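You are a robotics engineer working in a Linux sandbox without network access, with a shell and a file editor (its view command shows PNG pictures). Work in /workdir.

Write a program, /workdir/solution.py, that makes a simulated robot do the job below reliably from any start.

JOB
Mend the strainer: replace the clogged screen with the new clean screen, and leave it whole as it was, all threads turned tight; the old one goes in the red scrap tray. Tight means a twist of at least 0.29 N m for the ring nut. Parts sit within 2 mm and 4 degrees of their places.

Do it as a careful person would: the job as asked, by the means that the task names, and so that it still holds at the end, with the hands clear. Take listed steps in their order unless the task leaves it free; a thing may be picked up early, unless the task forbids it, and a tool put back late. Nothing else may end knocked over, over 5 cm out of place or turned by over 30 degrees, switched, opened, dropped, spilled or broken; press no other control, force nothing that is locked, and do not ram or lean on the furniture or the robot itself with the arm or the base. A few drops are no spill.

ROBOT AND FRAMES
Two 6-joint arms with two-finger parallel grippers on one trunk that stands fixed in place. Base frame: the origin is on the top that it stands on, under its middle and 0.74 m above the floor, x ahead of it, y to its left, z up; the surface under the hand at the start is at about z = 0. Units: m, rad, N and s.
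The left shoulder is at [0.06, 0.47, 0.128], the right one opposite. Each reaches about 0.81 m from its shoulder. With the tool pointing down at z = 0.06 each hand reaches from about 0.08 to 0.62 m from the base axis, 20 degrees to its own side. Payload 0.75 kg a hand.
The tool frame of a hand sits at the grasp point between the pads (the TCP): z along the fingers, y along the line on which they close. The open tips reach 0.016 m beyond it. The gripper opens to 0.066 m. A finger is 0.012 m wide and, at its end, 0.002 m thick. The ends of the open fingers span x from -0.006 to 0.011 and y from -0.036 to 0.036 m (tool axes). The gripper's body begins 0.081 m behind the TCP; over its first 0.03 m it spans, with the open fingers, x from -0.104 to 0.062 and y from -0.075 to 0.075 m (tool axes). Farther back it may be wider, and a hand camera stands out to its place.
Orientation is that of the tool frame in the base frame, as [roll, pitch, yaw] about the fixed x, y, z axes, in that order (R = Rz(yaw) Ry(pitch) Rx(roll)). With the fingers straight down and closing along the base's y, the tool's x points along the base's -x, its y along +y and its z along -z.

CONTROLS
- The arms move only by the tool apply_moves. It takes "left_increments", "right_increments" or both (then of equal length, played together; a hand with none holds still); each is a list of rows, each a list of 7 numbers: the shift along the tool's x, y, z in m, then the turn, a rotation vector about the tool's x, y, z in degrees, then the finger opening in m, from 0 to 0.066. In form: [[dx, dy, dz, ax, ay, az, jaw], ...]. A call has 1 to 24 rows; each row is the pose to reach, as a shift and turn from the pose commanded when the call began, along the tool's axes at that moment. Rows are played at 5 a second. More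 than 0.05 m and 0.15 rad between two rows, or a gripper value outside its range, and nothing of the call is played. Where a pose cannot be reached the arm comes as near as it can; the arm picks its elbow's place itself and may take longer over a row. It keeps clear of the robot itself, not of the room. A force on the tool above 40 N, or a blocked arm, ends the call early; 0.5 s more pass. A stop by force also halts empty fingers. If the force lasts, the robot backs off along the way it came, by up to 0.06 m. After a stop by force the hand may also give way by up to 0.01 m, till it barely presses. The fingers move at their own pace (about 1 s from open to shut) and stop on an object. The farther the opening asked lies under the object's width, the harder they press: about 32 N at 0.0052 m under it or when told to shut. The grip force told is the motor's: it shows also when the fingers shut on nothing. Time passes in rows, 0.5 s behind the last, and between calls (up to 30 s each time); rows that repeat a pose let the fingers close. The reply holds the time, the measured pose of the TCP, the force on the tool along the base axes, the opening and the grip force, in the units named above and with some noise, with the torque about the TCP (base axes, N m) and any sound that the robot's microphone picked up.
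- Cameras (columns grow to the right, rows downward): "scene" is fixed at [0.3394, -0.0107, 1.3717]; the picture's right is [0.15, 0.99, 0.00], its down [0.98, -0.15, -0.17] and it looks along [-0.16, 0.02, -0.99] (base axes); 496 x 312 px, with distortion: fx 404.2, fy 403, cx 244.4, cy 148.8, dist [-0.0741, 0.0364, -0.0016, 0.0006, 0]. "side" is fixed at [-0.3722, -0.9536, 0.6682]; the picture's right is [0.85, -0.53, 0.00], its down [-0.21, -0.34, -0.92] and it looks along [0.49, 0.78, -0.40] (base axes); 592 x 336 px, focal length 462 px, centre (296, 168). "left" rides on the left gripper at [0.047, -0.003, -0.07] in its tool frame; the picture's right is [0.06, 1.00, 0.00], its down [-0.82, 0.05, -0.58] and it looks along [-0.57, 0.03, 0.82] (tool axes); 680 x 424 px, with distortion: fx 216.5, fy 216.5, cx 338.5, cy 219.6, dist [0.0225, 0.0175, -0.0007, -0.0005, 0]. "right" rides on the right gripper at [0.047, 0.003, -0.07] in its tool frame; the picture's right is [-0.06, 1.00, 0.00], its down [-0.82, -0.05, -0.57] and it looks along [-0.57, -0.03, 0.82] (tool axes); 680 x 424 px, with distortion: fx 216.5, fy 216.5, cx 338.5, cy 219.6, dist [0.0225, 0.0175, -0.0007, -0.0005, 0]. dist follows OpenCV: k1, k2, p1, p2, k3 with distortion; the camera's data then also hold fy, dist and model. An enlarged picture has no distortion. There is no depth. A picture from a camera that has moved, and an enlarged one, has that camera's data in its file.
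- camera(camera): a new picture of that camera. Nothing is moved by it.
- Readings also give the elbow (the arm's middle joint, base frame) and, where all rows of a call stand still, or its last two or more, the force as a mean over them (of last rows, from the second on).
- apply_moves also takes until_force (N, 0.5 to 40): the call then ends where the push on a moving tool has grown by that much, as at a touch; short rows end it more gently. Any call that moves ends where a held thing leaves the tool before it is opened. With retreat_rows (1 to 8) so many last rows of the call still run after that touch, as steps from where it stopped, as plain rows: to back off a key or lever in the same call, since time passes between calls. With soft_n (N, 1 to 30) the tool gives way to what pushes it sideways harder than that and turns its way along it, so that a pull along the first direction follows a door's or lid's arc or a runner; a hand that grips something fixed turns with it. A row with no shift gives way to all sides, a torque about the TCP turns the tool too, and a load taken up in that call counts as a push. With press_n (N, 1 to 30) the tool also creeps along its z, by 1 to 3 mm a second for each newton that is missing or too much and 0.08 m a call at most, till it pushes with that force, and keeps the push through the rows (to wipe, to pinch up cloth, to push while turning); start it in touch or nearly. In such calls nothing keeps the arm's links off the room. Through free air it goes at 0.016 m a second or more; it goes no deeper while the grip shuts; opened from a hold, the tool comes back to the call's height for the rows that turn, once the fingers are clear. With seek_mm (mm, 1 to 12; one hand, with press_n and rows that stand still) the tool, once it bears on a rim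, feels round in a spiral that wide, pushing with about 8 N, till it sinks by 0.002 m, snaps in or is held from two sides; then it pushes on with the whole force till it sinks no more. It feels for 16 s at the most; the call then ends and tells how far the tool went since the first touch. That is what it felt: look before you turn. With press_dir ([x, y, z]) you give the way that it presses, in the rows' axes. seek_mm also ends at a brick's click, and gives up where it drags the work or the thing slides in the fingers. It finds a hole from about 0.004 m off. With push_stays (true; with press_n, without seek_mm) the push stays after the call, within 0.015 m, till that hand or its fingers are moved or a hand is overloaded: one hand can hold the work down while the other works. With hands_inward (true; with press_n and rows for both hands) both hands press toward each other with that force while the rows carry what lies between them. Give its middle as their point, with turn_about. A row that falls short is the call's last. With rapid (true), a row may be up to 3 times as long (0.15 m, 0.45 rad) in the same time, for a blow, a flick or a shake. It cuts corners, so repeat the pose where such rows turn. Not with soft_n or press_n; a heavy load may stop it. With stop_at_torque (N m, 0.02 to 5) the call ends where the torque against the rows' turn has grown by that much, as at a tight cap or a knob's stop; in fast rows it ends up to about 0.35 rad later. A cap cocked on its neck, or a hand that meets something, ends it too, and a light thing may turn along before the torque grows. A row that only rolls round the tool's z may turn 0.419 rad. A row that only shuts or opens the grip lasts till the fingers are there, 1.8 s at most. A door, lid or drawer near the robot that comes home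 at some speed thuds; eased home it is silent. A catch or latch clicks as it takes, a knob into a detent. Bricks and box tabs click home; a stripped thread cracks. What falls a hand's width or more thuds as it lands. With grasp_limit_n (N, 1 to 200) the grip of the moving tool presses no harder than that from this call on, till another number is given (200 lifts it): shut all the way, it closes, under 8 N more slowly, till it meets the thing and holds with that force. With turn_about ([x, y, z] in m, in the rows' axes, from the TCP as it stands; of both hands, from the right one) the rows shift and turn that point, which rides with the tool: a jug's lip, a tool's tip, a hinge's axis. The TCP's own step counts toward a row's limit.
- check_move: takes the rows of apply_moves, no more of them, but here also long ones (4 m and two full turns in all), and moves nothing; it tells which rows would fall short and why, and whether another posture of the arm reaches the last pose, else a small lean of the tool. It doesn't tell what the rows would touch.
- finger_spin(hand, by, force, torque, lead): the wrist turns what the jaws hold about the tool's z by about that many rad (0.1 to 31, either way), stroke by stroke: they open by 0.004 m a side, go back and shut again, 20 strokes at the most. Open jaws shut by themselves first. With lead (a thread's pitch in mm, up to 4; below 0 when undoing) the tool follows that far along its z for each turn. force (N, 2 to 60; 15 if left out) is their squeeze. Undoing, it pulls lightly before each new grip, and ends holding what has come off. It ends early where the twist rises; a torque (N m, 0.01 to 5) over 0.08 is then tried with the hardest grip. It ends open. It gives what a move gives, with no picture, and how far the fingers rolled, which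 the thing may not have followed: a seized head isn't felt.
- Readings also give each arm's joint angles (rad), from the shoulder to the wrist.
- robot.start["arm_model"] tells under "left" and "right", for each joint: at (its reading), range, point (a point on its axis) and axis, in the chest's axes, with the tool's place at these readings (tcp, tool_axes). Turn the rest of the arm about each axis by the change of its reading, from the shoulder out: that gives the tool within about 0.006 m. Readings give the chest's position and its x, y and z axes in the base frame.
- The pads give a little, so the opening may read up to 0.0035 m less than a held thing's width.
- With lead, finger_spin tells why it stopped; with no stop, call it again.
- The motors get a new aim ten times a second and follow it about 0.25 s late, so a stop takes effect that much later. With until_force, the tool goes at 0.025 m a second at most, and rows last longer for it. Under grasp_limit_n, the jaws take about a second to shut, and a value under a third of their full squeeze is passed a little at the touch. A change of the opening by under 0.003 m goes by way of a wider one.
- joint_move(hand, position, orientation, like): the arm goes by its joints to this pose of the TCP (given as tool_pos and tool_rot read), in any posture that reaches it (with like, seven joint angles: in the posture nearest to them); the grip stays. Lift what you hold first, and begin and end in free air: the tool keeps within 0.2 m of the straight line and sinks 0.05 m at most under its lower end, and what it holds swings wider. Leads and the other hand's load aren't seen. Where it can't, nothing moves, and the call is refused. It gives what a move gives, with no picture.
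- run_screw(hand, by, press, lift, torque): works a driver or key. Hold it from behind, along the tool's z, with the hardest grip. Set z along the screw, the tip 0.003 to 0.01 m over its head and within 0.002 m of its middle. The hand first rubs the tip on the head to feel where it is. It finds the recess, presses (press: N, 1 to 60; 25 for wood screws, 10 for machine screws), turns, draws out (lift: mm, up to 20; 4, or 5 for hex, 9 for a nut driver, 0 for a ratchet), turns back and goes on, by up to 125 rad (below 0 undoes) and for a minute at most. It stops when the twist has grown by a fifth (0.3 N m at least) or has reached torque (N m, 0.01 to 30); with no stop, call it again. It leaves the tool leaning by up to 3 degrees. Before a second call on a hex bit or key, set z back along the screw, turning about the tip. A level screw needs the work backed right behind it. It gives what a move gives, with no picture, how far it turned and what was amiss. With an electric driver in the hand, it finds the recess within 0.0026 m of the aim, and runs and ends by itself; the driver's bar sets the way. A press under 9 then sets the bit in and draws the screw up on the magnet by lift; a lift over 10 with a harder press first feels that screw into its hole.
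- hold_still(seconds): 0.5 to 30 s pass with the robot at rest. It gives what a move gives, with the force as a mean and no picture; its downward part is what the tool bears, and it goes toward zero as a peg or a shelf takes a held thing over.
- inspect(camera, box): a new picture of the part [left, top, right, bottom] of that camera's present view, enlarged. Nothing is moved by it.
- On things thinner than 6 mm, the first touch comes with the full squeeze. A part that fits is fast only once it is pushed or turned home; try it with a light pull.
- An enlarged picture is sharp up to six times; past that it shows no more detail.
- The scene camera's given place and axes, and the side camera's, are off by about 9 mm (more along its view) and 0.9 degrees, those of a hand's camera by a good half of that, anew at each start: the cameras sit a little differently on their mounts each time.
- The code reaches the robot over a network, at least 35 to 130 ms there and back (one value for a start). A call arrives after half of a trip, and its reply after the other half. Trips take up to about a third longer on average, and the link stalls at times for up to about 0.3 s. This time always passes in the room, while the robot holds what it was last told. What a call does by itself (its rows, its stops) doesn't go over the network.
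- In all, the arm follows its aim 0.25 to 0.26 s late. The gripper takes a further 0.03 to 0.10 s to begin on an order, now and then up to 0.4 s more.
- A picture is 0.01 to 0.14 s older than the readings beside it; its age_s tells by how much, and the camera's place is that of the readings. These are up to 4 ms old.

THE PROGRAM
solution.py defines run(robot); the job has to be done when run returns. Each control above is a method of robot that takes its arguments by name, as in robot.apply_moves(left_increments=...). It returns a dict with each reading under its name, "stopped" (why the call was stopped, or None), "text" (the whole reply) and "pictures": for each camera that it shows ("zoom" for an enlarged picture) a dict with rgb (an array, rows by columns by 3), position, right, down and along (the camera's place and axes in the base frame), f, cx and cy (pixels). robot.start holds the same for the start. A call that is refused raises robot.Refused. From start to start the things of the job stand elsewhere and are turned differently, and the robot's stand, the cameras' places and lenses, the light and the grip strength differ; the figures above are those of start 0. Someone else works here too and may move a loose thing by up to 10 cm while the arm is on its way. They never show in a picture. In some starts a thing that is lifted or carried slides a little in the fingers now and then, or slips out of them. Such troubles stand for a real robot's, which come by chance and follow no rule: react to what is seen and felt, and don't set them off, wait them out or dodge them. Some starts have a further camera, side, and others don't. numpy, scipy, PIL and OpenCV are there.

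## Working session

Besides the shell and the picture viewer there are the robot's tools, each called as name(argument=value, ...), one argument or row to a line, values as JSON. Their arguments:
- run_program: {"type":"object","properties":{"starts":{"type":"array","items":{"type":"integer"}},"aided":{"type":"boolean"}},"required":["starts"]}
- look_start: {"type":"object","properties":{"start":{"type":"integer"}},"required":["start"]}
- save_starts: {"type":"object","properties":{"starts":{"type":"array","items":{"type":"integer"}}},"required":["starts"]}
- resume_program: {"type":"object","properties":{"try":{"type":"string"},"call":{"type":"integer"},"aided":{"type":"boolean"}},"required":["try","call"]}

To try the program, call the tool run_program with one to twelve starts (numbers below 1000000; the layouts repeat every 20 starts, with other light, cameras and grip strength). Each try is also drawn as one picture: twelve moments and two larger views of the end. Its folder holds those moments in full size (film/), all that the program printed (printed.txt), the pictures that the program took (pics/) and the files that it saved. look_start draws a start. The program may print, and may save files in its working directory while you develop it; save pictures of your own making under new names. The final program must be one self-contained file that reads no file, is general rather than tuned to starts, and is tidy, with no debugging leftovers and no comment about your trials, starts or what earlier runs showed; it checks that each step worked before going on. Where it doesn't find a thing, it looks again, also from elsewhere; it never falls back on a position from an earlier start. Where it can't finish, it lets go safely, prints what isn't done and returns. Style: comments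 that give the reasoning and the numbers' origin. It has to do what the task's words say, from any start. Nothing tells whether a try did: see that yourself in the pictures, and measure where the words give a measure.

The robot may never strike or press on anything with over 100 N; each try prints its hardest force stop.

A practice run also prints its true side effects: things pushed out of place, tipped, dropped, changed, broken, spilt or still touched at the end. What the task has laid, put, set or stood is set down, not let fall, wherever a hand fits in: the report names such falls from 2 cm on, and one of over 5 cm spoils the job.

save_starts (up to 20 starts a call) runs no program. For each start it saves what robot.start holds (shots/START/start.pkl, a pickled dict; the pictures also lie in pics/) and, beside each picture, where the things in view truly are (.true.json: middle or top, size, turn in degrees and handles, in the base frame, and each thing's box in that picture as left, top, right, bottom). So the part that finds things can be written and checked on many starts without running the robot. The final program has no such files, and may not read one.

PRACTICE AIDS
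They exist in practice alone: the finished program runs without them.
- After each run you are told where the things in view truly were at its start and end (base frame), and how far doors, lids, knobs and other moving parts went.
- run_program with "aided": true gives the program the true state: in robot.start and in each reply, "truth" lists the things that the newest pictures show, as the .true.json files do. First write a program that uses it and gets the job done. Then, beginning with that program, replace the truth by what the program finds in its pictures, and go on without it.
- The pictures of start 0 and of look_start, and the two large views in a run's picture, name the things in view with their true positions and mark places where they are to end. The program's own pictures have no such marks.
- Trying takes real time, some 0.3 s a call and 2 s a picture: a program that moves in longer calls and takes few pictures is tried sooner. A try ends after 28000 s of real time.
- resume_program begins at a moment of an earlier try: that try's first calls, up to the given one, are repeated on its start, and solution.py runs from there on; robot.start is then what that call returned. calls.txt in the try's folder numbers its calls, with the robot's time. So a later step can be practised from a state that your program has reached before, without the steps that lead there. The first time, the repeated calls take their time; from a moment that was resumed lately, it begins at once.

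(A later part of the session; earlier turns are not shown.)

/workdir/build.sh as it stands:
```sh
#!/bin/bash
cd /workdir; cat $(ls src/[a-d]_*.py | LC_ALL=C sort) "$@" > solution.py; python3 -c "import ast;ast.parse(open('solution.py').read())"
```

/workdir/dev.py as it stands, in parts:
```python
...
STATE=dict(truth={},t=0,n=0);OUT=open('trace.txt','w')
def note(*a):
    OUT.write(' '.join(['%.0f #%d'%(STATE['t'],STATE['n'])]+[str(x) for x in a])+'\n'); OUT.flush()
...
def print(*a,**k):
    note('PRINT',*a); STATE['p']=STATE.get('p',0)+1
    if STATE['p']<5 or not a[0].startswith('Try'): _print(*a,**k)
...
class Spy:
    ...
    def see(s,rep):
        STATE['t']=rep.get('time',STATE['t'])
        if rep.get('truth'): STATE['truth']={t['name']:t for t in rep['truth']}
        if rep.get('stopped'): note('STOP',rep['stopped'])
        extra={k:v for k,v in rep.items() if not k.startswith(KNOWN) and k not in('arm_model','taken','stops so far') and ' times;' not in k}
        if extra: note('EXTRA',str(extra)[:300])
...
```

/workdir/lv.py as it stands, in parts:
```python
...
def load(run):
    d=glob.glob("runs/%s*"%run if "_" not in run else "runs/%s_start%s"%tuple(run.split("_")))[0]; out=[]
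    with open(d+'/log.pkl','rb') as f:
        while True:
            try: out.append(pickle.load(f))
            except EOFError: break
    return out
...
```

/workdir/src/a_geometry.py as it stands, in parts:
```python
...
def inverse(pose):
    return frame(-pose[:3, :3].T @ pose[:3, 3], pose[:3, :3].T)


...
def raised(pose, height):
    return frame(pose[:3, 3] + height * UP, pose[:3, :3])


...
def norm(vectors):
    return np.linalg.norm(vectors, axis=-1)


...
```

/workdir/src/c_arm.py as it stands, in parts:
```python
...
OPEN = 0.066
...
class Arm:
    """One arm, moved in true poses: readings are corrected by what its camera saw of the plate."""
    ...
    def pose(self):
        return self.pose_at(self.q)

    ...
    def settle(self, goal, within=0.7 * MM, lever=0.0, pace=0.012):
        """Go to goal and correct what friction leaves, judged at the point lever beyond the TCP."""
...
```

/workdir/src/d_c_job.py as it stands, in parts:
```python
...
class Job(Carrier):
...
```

```bash
cd /workdir && python3 - <<'E'
import glob,json
for s in range(20):
    f=glob.glob(f'shots/{s}/pics/*scene*.true.json')
    if not f: print(s,None); continue
    t=json.load(open(f[0]))
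    t=t if isinstance(t,list) else t.get('things',t)
    d={x['name']:x for x in t}
    print(s,{k:[round(v,3) for v in d[k]['centre'][:2]] for k in('clean screen','ring nut','scrap tray','leaflet') if k in d})
E
grep -n "==\|travel\|jaw\|hold " runs/025_start33/trace.txt | cut -c1-150 | sed -n '18,140p' | grep -v "yaw.*pitch 0 w \(5\|6\)"
```

```text
0 {'clean screen': [0.196, -0.054], 'ring nut': [0.2, 0.08], 'scrap tray': [0.35, -0.21], 'leaflet': [0.398, 0.099]}
1 {'clean screen': [0.11, -0.044], 'ring nut': [0.2, 0.08], 'scrap tray': [0.141, -0.176], 'leaflet': [0.395, 0.039]}
2 {'clean screen': [0.103, 0.044], 'ring nut': [0.2, 0.08], 'scrap tray': [0.35, -0.21], 'leaflet': [0.476, 0.137]}
3 {'clean screen': [0.189, -0.199], 'ring nut': [0.15, 0.03], 'scrap tray': [0.3, -0.26], 'leaflet': [0.402, 0.056]}
4 {'clean screen': [0.155, -0.116], 'ring nut': [0.2, 0.08], 'scrap tray': [0.35, -0.21], 'leaflet': [0.483, 0.119]}
5 {'clean screen': [0.117, -0.081], 'ring nut': [0.2, 0.03], 'scrap tray': [0.35, -0.26], 'leaflet': [0.355, 0.079]}
6 {'clean screen': [0.278, -0.011], 'ring nut': [0.2, 0.08], 'scrap tray': [0.35, -0.21], 'leaflet': [0.477, 0.121]}
7 {'clean screen': [0.15, -0.126], 'ring nut': [0.2, 0.08], 'scrap tray': [0.35, -0.21], 'leaflet': [0.413, 0.121]}
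8 {'clean screen': [0.099, -0.02], 'ring nut': [0.2, 0.08], 'scrap tray': [0.35, -0.21], 'leaflet': [0.385, 0.178]}
9 {'clean screen': [0.047, 0.092], 'ring nut': [0.2, 0.08], 'scrap tray': [0.35, -0.21], 'leaflet': [0.385, 0.132]}
10 {'clean screen': [0.322, 0.081], 'ring nut': [0.2, 0.08], 'scrap tray': [0.35, -0.21], 'leaflet': [0.505, 0.11]}
11 {'clean screen': [0.174, -0.014], 'ring nut': [0.1, 0.08], 'scrap tray': [0.124, -0.144], 'leaflet': [0.318, 0.171]}
12 {'clean screen': [0.145, -0.005], 'ring nut': [0.3, 0.08], 'scrap tray': [0.366, -0.151], 'leaflet': [0.596, 0.112]}
13 {'clean screen': [0.136, -0.089], 'ring nut': [0.15, 0.03], 'scrap tray': [0.155, -0.212], 'leaflet': [0.371, 0.096]}
14 {'clean screen': [0.072, 0.088], 'ring nut': [0.2, 0.08], 'scrap tray': [0.35, -0.21], 'leaflet': [0.379, 0.161]}
15 {'clean screen': [0.24, 0.136], 'ring nut': [0.25, 0.03], 'scrap tray': [0.232, -0.119], 'leaflet': [0.467, 0.043]}
16 {'clean screen': [0.185, -0.058], 'ring nut': [0.2, 0.08], 'scrap tray': [0.35, -0.21], 'leaflet': [0.504, 0.128]}
17 {'clean screen': [0.214, 0.049], 'ring nut': [0.3, 0.08], 'scrap tray': [0.356, -0.083], 'leaflet': [0.571, 0.12]}
18 {'clean screen': [0.208, -0.108], 'ring nut': [0.3, 0.08], 'scrap tray': [0.322, -0.131], 'leaflet': [0.524, 0.175]}
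19 {'clean screen': [0.211, -0.177], 'ring nut': [0.3, 0.08], 'scrap tray': [0.45, -0.21], 'leaflet': [0.594, 0.128]}
81:235 #119 travel left [155.4  34.9 145.9] yaw 165 pitch 0 miss [-1.5  2.  -4.2]
91:248 #130 jaw left [155.   35.4  87. ] yaw 165 pitch 0 w 41.9 32.9
93:253 #133 [34] hold bowl wi d [0.4 0.9 0.2] [-0.4  0.  -0. ] at [ 0.1  0.9 40.6] bad 0.03 true [151.  31. 118.] 0
94:265 #135 travel left [ 55.8 164.3  69.6] yaw -0 pitch 1 miss [-0.1  0.7 -4.4]
96:266 #137 [35] hold bowl wi d [0.8 1.  0.2] [-0.5  0.1 -0. ] at [ 0.5  1.  40.6] bad 0.03 true [ 52. 161.  17.] 1
103:278 #145 jaw left [ 56.6 160.9  44.1] yaw 0 pitch 1 w 59.0 0.2
104:282 #147 jaw left [ 56.9 160.3 103.1] yaw 1 pitch 1 w 66.1 0.0
105:282 #147 == scrap_clogged
106:286 #148 travel left [200. 300. 300.] yaw -0 pitch 0 miss [-1.2 -1.3 -0.7]
107:291 #149 travel right [ 160.5 -207.7  150. ] yaw 69 pitch 0 miss [-0.6 -0.5  4.7]
109:299 #151 travel right [155.4  34.9 132. ] yaw 165 pitch 10 miss [0.8 0.3 0.3]
119:309 #160 jaw right [153.8  35.6  69.9] yaw 165 pitch 10 w 29.9 33.3
120:311 #162 [40] hold clogged d [ 2.3  0.  -1.7] [ 0.   0.4 -0. ] at [3.  0.  3.8] bad 0.04 true [149.  29. 103.] 0
121:319 #164 travel right [ 163.4 -205.4   96.3] yaw 75 pitch 9 miss [ 0.2 -1.9 -1.1]
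122:319 #165 [41] hold clogged d [ 1.7 -0.  -1.4] [-0.2  0.3  0. ] at [ 2.4 -0.   4.2] bad 0.01 true [ 155. -210.   92.] 1
125:321 #168 [43] hold clogged d [ 1.7 -0.  -1.3] [-0.2  0.3  0. ] at [ 2.4 -0.   4.2] bad 0.01 true [ 156. -213.   77.] 1
127:323 #170 [44] hold clogged d [ 1.5 -0.  -1.4] [-0.1  0.2  0. ] at [ 2.3 -0.   4.2] bad 0.02 true [ 156. -211.   43.] 1
133:333 #177 jaw right [ 165.7 -203.1   37.7] yaw 75 pitch 10 w 46.8 0.0
134:338 #179 jaw right [ 165.3 -202.3  100.1] yaw 75 pitch 11 w 65.8 0.0
135:340 #180 travel right [ 162.7 -207.7  150. ] yaw 69 pitch 0 miss [-1.1  0.9  2.8]
137:342 #182 travel right [ 162.7 -207.7  150. ] yaw 69 pitch 0 miss [ 0.2 -0.8 -3.2]
139:342 #183 == seat_clean
142:351 #187 travel right [140.7 -84.1  94.3] yaw -135 pitch 0 miss [0.1 0.6 5.8]
149:358 #193 jaw right [142.3 -84.3  34.6] yaw -135 pitch 0 w 29.8 32.6
150:360 #195 [52] hold clean s d [-0.3 -0.1 -0. ] [ 0. -0.  0.] at [-0.7 -0.1  6.4] bad 0.00 true [135. -89.  58.] 0
151:367 #196 travel right [155.9  34.7 102.4] yaw 166 pitch 1 miss [ 0.8 -0.5  3. ]
154:372 #202 [53] hold clean s d [ 0.4 -0.  -0.4] [0.  0.1 0. ] at [-0. -0.  6.] bad 0.01 true [150.  29.  97.] 0
157:373 #205 [54] hold clean s d [ 0.5 -0.  -0.6] [ 0.1  0.1 -0. ] at [ 0.1 -0.   5.8] bad 0.01 true [150.  30.  81.] 0
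164:386 #213 jaw right [155.3  35.6  73.7] yaw 166 pitch 0 w 47.0 0.1
168:390 #216 == put_cover_on
169:398 #218 travel right [ 200. -300.  300.] yaw -0 pitch 0 miss [ 4.5  3.9 -2.4]
170:409 #220 travel left [ 55.4 164.9 104. ] yaw 180 pitch 0 miss [-1.7 -0.5  6. ]
177:416 #227 jaw left [ 56.3 161.6  44.9] yaw 180 pitch 0 w 41.9 33.1
178:418 #229 [59] hold bowl wi d [ 0.   0.7 -0.1] [-0.3 -0.   0. ] at [-0.2  0.7 40.7] bad 0.04 true [ 53. 159.  33.] 0
179:422 #230 travel left [155.3  35.4 166.7] yaw 166 pitch 1 miss [0.7 0.2 4.3]
182:427 #236 [60] hold bowl wi d [-0.1  0.8 -0.2] [-0.3 -0.  -0. ] at [-0.2  0.8 40.6] bad 0.03 true [150.  30. 125.] 1
186:433 #243 [61] hold bowl wi d [ 0.1  0.5 -1.8] [-0.3 -0.  -0. ] at [-0.   0.5 39. ] bad 0.25 true [151.  29.  59.] 1
195:446 #251 jaw left [155.2  34.7  87.7] yaw 166 pitch 2 w 59.1 0.1
196:450 #253 jaw left [155.4  35.  146.8] yaw 166 pitch 2 w 65.8 0.2
198:450 #254 == screw_on
200:456 #256 travel left [155.4  34.9 145. ] yaw -63 pitch 0 miss [ 0.4 -0.2 -0.7]
251:648 #350 == clear_away
252:648 #350 == recover
253:662 #356 travel left [200. 300. 300.] yaw -0 pitch 0 miss [ 1.3 -5.9 -2.4]
254:667 #357 travel right [ 163.6 -207.6  150. ] yaw 68 pitch 0 miss [-0.9  2.3  2.7]
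256:669 #359 travel right [ 166.4 -204.6  150. ] yaw 68 pitch 0 miss [0.9 0.6 0.1]
259:669 #360 == recover
260:679 #365 travel right [ 200. -300.  300.] yaw -0 pitch 0 miss [ 0.4  1.6 -2.6]
```

```bash
cd /workdir && cat > drop.py <<'E'


# dev harness: forced drops and slides.  PLAN[layout] = {step: (kind, amount)}
import sys as _sys
LAY={0:(.196,-.054),1:(.11,-.044),2:(.103,.044),3:(.189,-.199),4:(.155,-.116),5:(.117,-.081),6:(.278,-.011),7:(.15,-.126),8:(.099,-.02),9:(.047,.092),10:(.322,.081),11:(.174,-.014),12:(.145,-.005),13:(.136,-.089),14:(.072,.088),15:(.24,.136),16:(.185,-.058),17:(.214,.049),18:(.208,-.108),19:(.211,-.177)}
def callers():
    f=_sys._getframe(1); n=[]
    while f: n.append(f.f_code.co_name); f=f.f_back
    return n
def due(kinds):
    if 'plan' not in STATE:
        if 'clean screen' not in STATE['truth']: return None
        c=np.array(STATE['truth']['clean screen']['centre'][:2]); lay=min(LAY,key=lambda k:norm(c-LAY[k]))
        STATE['plan']=dict(PLAN.get(lay,{})); note('PLAN',lay,STATE['plan'])
    c=callers()
    for step,(kind,x) in list(STATE['plan'].items()):
        if step in c and kind in kinds and (kind in c or kind=='slide'):
            del STATE['plan'][step]; note('FORCED',step,kind,x); return kind,x
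def _am(s,**k):
    j=STATE.get('job'); key=[n for n in k if n.endswith('_increments')][0]
    arm=j and [a for a in j.arms if key.startswith(a.side)][0]
    d=due(('lift','travel','lower')) if arm and arm.load else due(())
    def call(**k):
        rep=s.r.apply_moves(**k); STATE['n']+=1; s.see(rep); return rep
    if not d: return call(**k)
    rows=[list(r) for r in k[key]]; i=int(d[1]*(len(rows)-2)); rows=rows[:i+4]
    for r in rows[i:]: r[6]=min(OPEN,arm.load.width+0.012)
    call(**{key:rows}); rep=dict(call(**{key:[[0]*7]*2})); rep['stopped']='the held thing left the tool'
    return rep
Spy.apply_moves=_am
_sj=Arm.set_jaw; _pick=Job.pick
def sj(a,w,**o):
    if w==0 and 'pick' in callers():
        d=due(('slide',))
        if d: STATE['slid']=d[1]; a.settle(raised(a.pose,d[1]))
    return _sj(a,w,**o)
Arm.set_jaw=sj
def pick(j,thing,goals):
    a=_pick(j,thing,goals); s=STATE.pop('slid',0)
    if s: a.gripped=a.held=inverse(a.pose)@raised(a.pose@a.held,s)
    return a
Job.pick=pick
E
cat > plan.py <<'E'
PLAN={0:dict(take_cover_off=('slide',.016),scrap_clogged=('slide',.016),seat_clean=('slide',.016),put_cover_on=('slide',.016)),
1:dict(scrap_clogged=('travel',.5),seat_clean=('lift',.9),put_cover_on=('lift',.9)),
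2:dict(take_cover_off=('travel',.5),seat_clean=('travel',.5)),
3:dict(scrap_clogged=('lift',.9),put_cover_on=('travel',.5)),
7:dict(take_cover_off=('lift',.9),seat_clean=('travel',.8)),
12:dict(scrap_clogged=('travel',.25),put_cover_on=('travel',.85)),
}
E
./build.sh dev.py drop.py plan.py
```

```text
(no output)
```

run_program(
  starts=[0,1,2,3,7,12],
  aided=true,
)

```text
start 0: the program ran to its end; ended at 877 s after 451 calls; force stops 0; side effects: none; picture: runs/026_start0/film.png
truly, at the start (base frame, m): clean screen middle [0.196, -0.054, 0.028], turned -141.0 degrees; strainer bowl middle [0.2, 0.08, 0.071], turned -90.0 degrees; ring nut middle [0.2, 0.08, 0.046], turned -90.0 degrees; clogged screen middle [0.2, 0.08, 0.066], turned -90.0 degrees; red scrap tray top [0.35, -0.21, 0.004], turned -93.0 degrees; leaflet middle [0.398, 0.099, 0.133], turned -89.0 degrees; scrap tray middle [0.35, -0.21, 0.018], turned -93.0 degrees; descaler tub middle [0.585, -0.165, 0.048], turned -99.0 degrees; spring tub middle [0.51, -0.37, 0.03], turned -106.0 degrees; sealant bottle middle [0.445, 0.44, 0.051], turned -77.0 degrees
truly, at the end (base frame, m): clean screen middle [0.2, 0.08, 0.066], turned -21.0 degrees; strainer bowl middle [0.2, 0.08, 0.071], turned -92.0 degrees; ring nut middle [0.2, 0.08, 0.046], turned 131.0 degrees; clogged screen middle [0.349, -0.208, 0.032], turned -15.0 degrees; red scrap tray top [0.35, -0.21, 0.004], turned -93.0 degrees; scrap tray middle [0.35, -0.21, 0.018], turned -93.0 degrees; leaflet middle [0.398, 0.099, 0.133], turned -89.0 degrees; sealant bottle middle [0.445, 0.44, 0.051], turned -77.0 degrees; spring tub middle [0.51, -0.37, 0.03], turned -106.0 degrees; o-ring tub middle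 [0.44, 0.525, 0.028], turned -74.0 degrees; washer tub middle [0.495, -0.46, 0.022], turned -109.0 degrees
Trying again: the clean screen has slid in the fingers.
Trying again: the bowl with its nut has slid in the fingers.
Done: the clean screen is in, the nut is tight and the clogged screen is in the tray.

start 1: the program ran to its end; ended at 942 s after 421 calls; force stops 0; side effects: st clogged was dropped, not set down; picture: runs/026_start1/film.png
truly, at the start (base frame, m): clean screen middle [0.11, -0.044, 0.028], turned 11.0 degrees; strainer bowl middle [0.2, 0.08, 0.071], turned -90.0 degrees; ring nut middle [0.2, 0.08, 0.046], turned -90.0 degrees; clogged screen middle [0.2, 0.08, 0.066], turned -90.0 degrees; red scrap tray top [0.141, -0.176, 0.004], turned -98.0 degrees; leaflet middle [0.395, 0.039, 0.133], turned -81.0 degrees; scrap tray middle [0.141, -0.176, 0.018], turned -98.0 degrees; descaler tub middle [0.585, -0.165, 0.048], turned -99.0 degrees; spring tub middle [0.51, -0.37, 0.03], turned -106.0 degrees; sealant bottle middle [0.445, 0.44, 0.051], turned -77.0 degrees; gaskets carton middle [0.605, -0.29, 0.025], turned -93.0 degrees; washer tub middle [0.495, -0.46, 0.022], turned -109.0 degrees; o-ring tub middle [0.44, 0.525, 0.028], turned -74.0 degrees
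truly, at the end (base frame, m): clean screen middle [0.002, -0.157, 0.028], turned -124.0 degrees; strainer bowl middle [0.07, 0.168, 0.029], turned -87.0 degrees; ring nut middle [0.07, 0.169, 0.009], turned 178.0 degrees; clogged screen middle [0.306, -0.2, 0.028], turned 122.0 degrees; red scrap tray top [0.141, -0.176, 0.004], turned -98.0 degrees; scrap tray middle [0.141, -0.176, 0.018], turned -98.0 degrees; sealant bottle middle [0.445, 0.44, 0.051], turned -77.0 degrees; leaflet middle [0.395, 0.039, 0.133], turned -81.0 degrees; spring tub middle [0.51, -0.37, 0.03], turned -106.0 degrees; o-ring tub middle [0.44, 0.525, 0.028], turned -74.0 degrees; washer tub middle [0.495, -0.46, 0.022], turned -109.0 degrees
Trying again: the right arm was stopped: the held thing left the tool.
Trying again: the clogged screen does not show in the fingers.
Trying again: the clogged screen is no longer where it was.
Trying again: the clogged screen is no longer where it was.
Stopped, as too many mishaps. Not done: the clogged screen is not in the tray; the clean screen is not known to be seated; the ring nut has not been tightened on it.

start 2: the program ran to its end; ended at 766 s after 420 calls; force stops 0; side effects: none; picture: runs/026_start2/film.png
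truly, at the start (base frame, m): clean screen middle [0.103, 0.044, 0.028], turned -46.0 degrees; strainer bowl middle [0.2, 0.08, 0.071], turned -90.0 degrees; ring nut middle [0.2, 0.08, 0.046], turned -90.0 degrees; clogged screen middle [0.2, 0.08, 0.066], turned -90.0 degrees; red scrap tray top [0.35, -0.21, 0.004], turned -93.0 degrees; leaflet middle [0.476, 0.137, 0.133], turned -86.0 degrees; scrap tray middle [0.35, -0.21, 0.018], turned -93.0 degrees; descaler tub middle [0.585, -0.165, 0.048], turned -99.0 degrees; spring tub middle [0.51, -0.37, 0.03], turned -106.0 degrees; sealant bottle middle [0.445, 0.44, 0.051], turned -77.0 degrees; gaskets carton middle [0.605, -0.29, 0.025], turned -93.0 degrees; oil bottle middle [0.57, 0.395, 0.061], turned -79.0 degrees; washer tub middle [0.495, -0.46, 0.022], turned -109.0 degrees
truly, at the end (base frame, m): clean screen middle [0.2, 0.08, 0.066], turned 30.0 degrees; strainer bowl middle [0.2, 0.08, 0.071], turned 13.0 degrees; ring nut middle [0.2, 0.08, 0.046], turned -86.0 degrees; clogged screen middle [0.349, -0.21, 0.032], turned 60.0 degrees; red scrap tray top [0.35, -0.21, 0.004], turned -93.0 degrees; scrap tray middle [0.35, -0.21, 0.018], turned -93.0 degrees; sealant bottle middle [0.445, 0.44, 0.051], turned -77.0 degrees; leaflet middle [0.476, 0.137, 0.133], turned -86.0 degrees; spring tub middle [0.51, -0.37, 0.03], turned -106.0 degrees; o-ring tub middle [0.44, 0.525, 0.028], turned -74.0 degrees; washer tub middle [0.495, -0.46, 0.022], turned -109.0 degrees
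Trying again: the left arm was stopped: the held thing left the tool.
Trying again: the left arm was stopped: the held thing left the tool.
Trying again: the fingers did not close on the clean screen.
Done: the clean screen is in, the nut is tight and the clogged screen is in the tray.

start 3: the program ran to its end; ended at 790 s after 438 calls; force stops 0; side effects: none; picture: runs/026_start3/film.png
truly, at the start (base frame, m): clean screen middle [0.189, -0.199, 0.028], turned -10.0 degrees; strainer bowl middle [0.15, 0.03, 0.071], turned -90.0 degrees; ring nut middle [0.15, 0.03, 0.046], turned -90.0 degrees; clogged screen middle [0.15, 0.03, 0.066], turned -90.0 degrees; red scrap tray top [0.3, -0.26, 0.004], turned -93.0 degrees; leaflet middle [0.402, 0.056, 0.133], turned -91.0 degrees; spring tub middle [0.46, -0.42, 0.03], turned -106.0 degrees; washer tub middle [0.445, -0.51, 0.022], turned -109.0 degrees; hose tails carton middle [0.55, -0.49, 0.03], turned -86.0 degrees; gaskets carton middle [0.555, -0.34, 0.025], turned -93.0 degrees; scrap tray middle [0.3, -0.26, 0.018], turned -93.0 degrees; descaler tub middle [0.535, -0.215, 0.048], turned -99.0 degrees; sealant bottle middle [0.395, 0.39, 0.051], turned -77.0 degrees; oil bottle middle [0.52, 0.345, 0.061], turned -79.0 degrees
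truly, at the end (base frame, m): clean screen middle [0.15, 0.03, 0.066], turned 6.0 degrees; strainer bowl middle [0.15, 0.03, 0.071], turned 91.0 degrees; ring nut middle [0.15, 0.03, 0.046], turned -30.0 degrees; clogged screen middle [0.302, -0.26, 0.032], turned 14.0 degrees; red scrap tray top [0.3, -0.26, 0.004], turned -93.0 degrees; scrap tray middle [0.3, -0.26, 0.018], turned -93.0 degrees; sealant bottle middle [0.395, 0.39, 0.051], turned -77.0 degrees; o-ring tub middle [0.39, 0.475, 0.028], turned -74.0 degrees; leaflet middle [0.402, 0.056, 0.133], turned -91.0 degrees; spring tub middle [0.46, -0.42, 0.03], turned -106.0 degrees; oil bottle middle [0.52, 0.345, 0.061], turned -79.0 degrees; washer tub middle [0.445, -0.51, 0.022], turned -109.0 degrees; descaler tub middle [0.535, -0.215, 0.048], turned -99.0 degrees; returns carton middle [0.525, 0.5, 0.05], turned -93.0 degrees
Trying again: the right arm was stopped: the held thing left the tool.
Trying again: the right arm was stopped: the held thing left the tool.
Done: the clean screen is in, the nut is tight and the clogged screen is in the tray.

start 7: the program ran to its end; ended at 809 s after 594 calls; force stops 0; side effects: none; picture: runs/026_start7/film.png
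truly, at the start (base frame, m): clean screen middle [0.15, -0.126, 0.028], turned -91.0 degrees; strainer bowl middle [0.2, 0.08, 0.071], turned -90.0 degrees; ring nut middle [0.2, 0.08, 0.046], turned -90.0 degrees; clogged screen middle [0.2, 0.08, 0.066], turned -90.0 degrees; red scrap tray top [0.35, -0.21, 0.004], turned -93.0 degrees; leaflet middle [0.413, 0.121, 0.133], turned -95.0 degrees; scrap tray middle [0.35, -0.21, 0.018], turned -93.0 degrees; descaler tub middle [0.585, -0.165, 0.048], turned -99.0 degrees; spring tub middle [0.51, -0.37, 0.03], turned -106.0 degrees; sealant bottle middle [0.445, 0.44, 0.051], turned -77.0 degrees; oil bottle middle [0.57, 0.395, 0.061], turned -79.0 degrees; gaskets carton middle [0.605, -0.29, 0.025], turned -93.0 degrees; washer tub middle [0.495, -0.46, 0.022], turned -109.0 degrees
truly, at the end (base frame, m): clean screen middle [0.066, -0.007, 0.015], turned -152.0 degrees; strainer bowl middle [0.071, 0.168, 0.029], turned -101.0 degrees; ring nut middle [0.071, 0.169, 0.009], turned 163.0 degrees; clogged screen middle [0.352, -0.21, 0.032], turned -46.0 degrees; red scrap tray top [0.35, -0.21, 0.004], turned -93.0 degrees; scrap tray middle [0.35, -0.21, 0.018], turned -93.0 degrees; leaflet middle [0.413, 0.121, 0.133], turned -95.0 degrees; sealant bottle middle [0.445, 0.44, 0.051], turned -77.0 degrees; o-ring tub middle [0.44, 0.525, 0.028], turned -74.0 degrees; spring tub middle [0.51, -0.37, 0.03], turned -106.0 degrees; washer tub middle [0.495, -0.46, 0.022], turned -109.0 degrees; oil bottle middle [0.57, 0.395, 0.061], turned -79.0 degrees
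Trying again: the left arm was stopped: the held thing left the tool.
Trying again: the right arm was stopped: the held thing left the tool.
Trying again: the fingers did not close on the clean screen.
Trying again: the fingers did not close on the clean screen.
Stopped, as too many mishaps. Not done: the clean screen is not known to be seated; the ring nut has not been tightened on it.

start 12: the program ran to its end; ended at 1524 s after 906 calls; force stops 0; side effects: st scrap was pushed out of place; picture: runs/026_start12/film.png
truly, at the start (base frame, m): clean screen middle [0.145, -0.005, 0.028], turned 131.0 degrees; strainer bowl middle [0.3, 0.08, 0.071], turned -90.0 degrees; ring nut middle [0.3, 0.08, 0.046], turned -90.0 degrees; clogged screen middle [0.3, 0.08, 0.066], turned -90.0 degrees; red scrap tray top [0.366, -0.151, 0.004], turned -121.0 degrees; scrap tray middle [0.366, -0.151, 0.018], turned -121.0 degrees; leaflet middle [0.596, 0.112, 0.133], turned -84.0 degrees; descaler tub middle [0.685, -0.165, 0.048], turned -99.0 degrees; sealant bottle middle [0.545, 0.44, 0.051], turned -77.0 degrees; spring tub middle [0.61, -0.37, 0.03], turned -106.0 degrees
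truly, at the end (base frame, m): clean screen middle [0.432, -0.165, 0.032], turned 120.0 degrees; strainer bowl middle [0.202, 0.207, 0.029], turned 90.0 degrees; ring nut middle [0.201, 0.208, 0.009], turned 4.0 degrees; clogged screen middle [0.293, -0.216, 0.016], turned 45.0 degrees; red scrap tray top [0.373, -0.172, 0.004], turned 45.0 degrees; scrap tray middle [0.373, -0.172, 0.018], turned 45.0 degrees
Trying again: the right arm was stopped: the held thing left the tool.
Trying again: the clogged screen is not in the tray.
Trying again: the scrap tray does not show under the hand.
Trying again: the scrap tray does not show under the hand.
Stopped, as too many mishaps. Not done: the clogged screen is not in the tray; the clean screen is not known to be seated; the ring nut has not been tightened on it.
```

```bash
cd /workdir; for s in 1; do echo "#### $s"; awk '/FORCED/{p=1} p' runs/026_start$s/trace.txt | grep -v "settle\|lag " | cut -c1-190 | head -60; done
```

```text
#### 1
308 #169 FORCED scrap_clogged travel 0.5
314 #170 EXTRA {'heard': 'thud'}
315 #171 PRINT Trying again: the right arm was stopped: the held thing left the tool.
315 #171 == recover
322 #176 jaw right [183.3 -82.7 227.1] yaw -46 pitch 29 w 66.0 0.1
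322 #176 == scrap_clogged
327 #177 travel right [ 142.7 -177.3  150. ] yaw 74 pitch 0 miss [ 0.9  3.3 -4.5]
327 #178 [42] track scrap t d [ 0.7  1.3 -0.3] [-0.   0.  -0.1] at [ 143.4 -176.    14.2] bad 0.00 true [ 141. -176.   18.] 0
327 #179 [43] cand clogged [[114.0, -46.0], [197.0, 139.0], [199.0, 12.0]] true [ 306. -200.   28.] 180
327 #180 [44] recog clogged [115.3 -45.8  29. ] 1 bad 0.17 true [ 306. -200.   28.] 180
336 #181 travel right [115.4 -45.8  95. ] yaw -30 pitch 0 miss [-0.5 -0.4  5.9]
336 #182 [45] track clogged d [-3.4  2.9  0.8] [ 0.2 -0.8 -0.5] at [111.9 -42.9  29.8] bad 0.04 true [ 306. -200.   28.] 180
338 #184 [46] track clogged d [-0.2  0.1 -0.3] [-0.  -0.3  1.5] at [111.7 -42.9  29.5] bad 0.09 true [ 306. -200.   28.] 180
340 #186 [47] track clogged d [-0.   0.  -0.6] [ 0.1 -0.2  0.3] at [111.7 -42.8  28.9] bad 0.02 true [ 306. -200.   28.] 180
342 #187 jaw right [111.9 -43.   36. ] yaw -30 pitch 0 w 30.2 32.5
344 #189 [48] hold clogged NONE bad 1.00 true [ 306. -200.   28.] 180
344 #189 [49] pivot clogged NONE bad 1.00 true [ 306. -200.   28.] 180
344 #189 [50] slid clogged NONE bad 1.00 true [ 306. -200.   28.] 180
344 #189 PRINT Trying again: the clogged screen does not show in the fingers.
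344 #189 == recover
364 #196 travel right [   4.1 -160.8   70.1] yaw -165 pitch 0 miss [-2.4 -1.  -0.8]
384 #209 lower short 1.0 miss [-0.6 -5.1]
385 #210 jaw right [   4.9 -155.1   36.6] yaw -165 pitch 2 w 47.1 0.1
389 #212 jaw right [   5.7 -154.5   98.3] yaw -165 pitch 2 w 66.0 0.1
389 #212 == scrap_clogged
394 #213 travel right [ 143.4 -176.   150. ] yaw 74 pitch 0 miss [ 1.7 -0.6  0.6]
394 #214 [51] track scrap t d [ 0.2  0.  -0.1] [-0. -0. -0.] at [ 143.6 -176.    14.1] bad 0.00 true [ 141. -176.   18.] 0
410 #217 travel right [   4.3 -160.8   94. ] yaw -105 pitch 40 miss [-2.4 -0.5  1.7]
410 #218 [52] track clogged NONE bad 0.68 true [ 306. -200.   28.] 180
410 #218 [53] recog clogged NONE bad 0.68 true [ 306. -200.   28.] 180
410 #218 PRINT Trying again: the clogged screen is no longer where it was.
410 #218 == recover
420 #223 == scrap_clogged
433 #226 travel right [ 143.6 -176.   150. ] yaw 74 pitch 0 miss [ 0.8 -0.9  1.7]
433 #227 [54] track scrap t d [-0.5 -0.2 -0. ] [-0.   0.  -0.1] at [ 143.1 -176.2   14.1] bad 0.00 true [ 141. -176.   18.] 0
433 #228 [55] cand clogged [[10.0, -164.0], [200.0, 12.0], [197.0, 139.0]] true [ 306. -200.   28.] 180
433 #229 [56] recog clogged [   8.9 -160.7   28.9] 1 bad 0.14 true [ 306. -200.   28.] 180
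451 #232 travel right [   9.  -160.8   94.9] yaw -105 pitch 40 miss [ 0.3 -1.6 -0.9]
451 #233 [57] track clogged NONE bad 0.67 true [ 306. -200.   28.] 180
451 #233 [58] recog clogged NONE bad 0.66 true [ 306. -200.   28.] 180
451 #233 PRINT Trying again: the clogged screen is no longer where it was.
451 #233 == recover
461 #238 == scrap_clogged
474 #241 travel right [ 143.1 -176.2  150. ] yaw 74 pitch 0 miss [-0.1 -0.7  0.8]
474 #242 [59] track scrap t d [0.3 0.1 0. ] [ 0.  -0.   0.1] at [ 143.4 -176.1   14.1] bad 0.00 true [ 141. -176.   18.] 0
474 #243 [60] cand clogged [[10.0, -164.0], [200.0, 12.0], [197.0, 138.0]] true [ 306. -200.   28.] 180
474 #244 [61] recog clogged [   8.9 -160.8   28.9] 1 bad 0.15 true [ 306. -200.   28.] 180
492 #247 travel right [   9.  -160.8   94.9] yaw -105 pitch 40 miss [ 0.7 -0.8  0.8]
492 #248 [62] track clogged NONE bad 0.69 true [ 306. -200.   28.] 180
492 #248 [63] recog clogged NONE bad 0.69 true [ 306. -200.   28.] 180
492 #248 PRINT Trying again: the clogged screen is no longer where it was.
492 #248 == recover
502 #253 == scrap_clogged
515 #256 travel right [ 143.4 -176.1  150. ] yaw 74 pitch 0 miss [ 0.5 -0.4  3. ]
515 #257 [64] track scrap t d [0.1 0.  0.1] [ 0.   0.  -0.1] at [ 143.5 -176.    14.2] bad 0.00 true [ 141. -176.   18.] 0
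515 #258 [65] cand clogged [[10.0, -164.0], [199.0, 12.0], [198.0, 138.0]] true [ 306. -200.   28.] 180
515 #259 [66] recog clogged [   8.9 -160.7   28.9] 1 bad 0.14 true [ 306. -200.   28.] 180
532 #262 travel right [   9.  -160.8   94.9] yaw -105 pitch 40 miss [ 0.3 -0.9 -0.7]
532 #263 [67] track clogged NONE bad 0.61 true [ 306. -200.   28.] 180
532 #263 [68] recog clogged NONE bad 0.60 true [ 306. -200.   28.] 180
```

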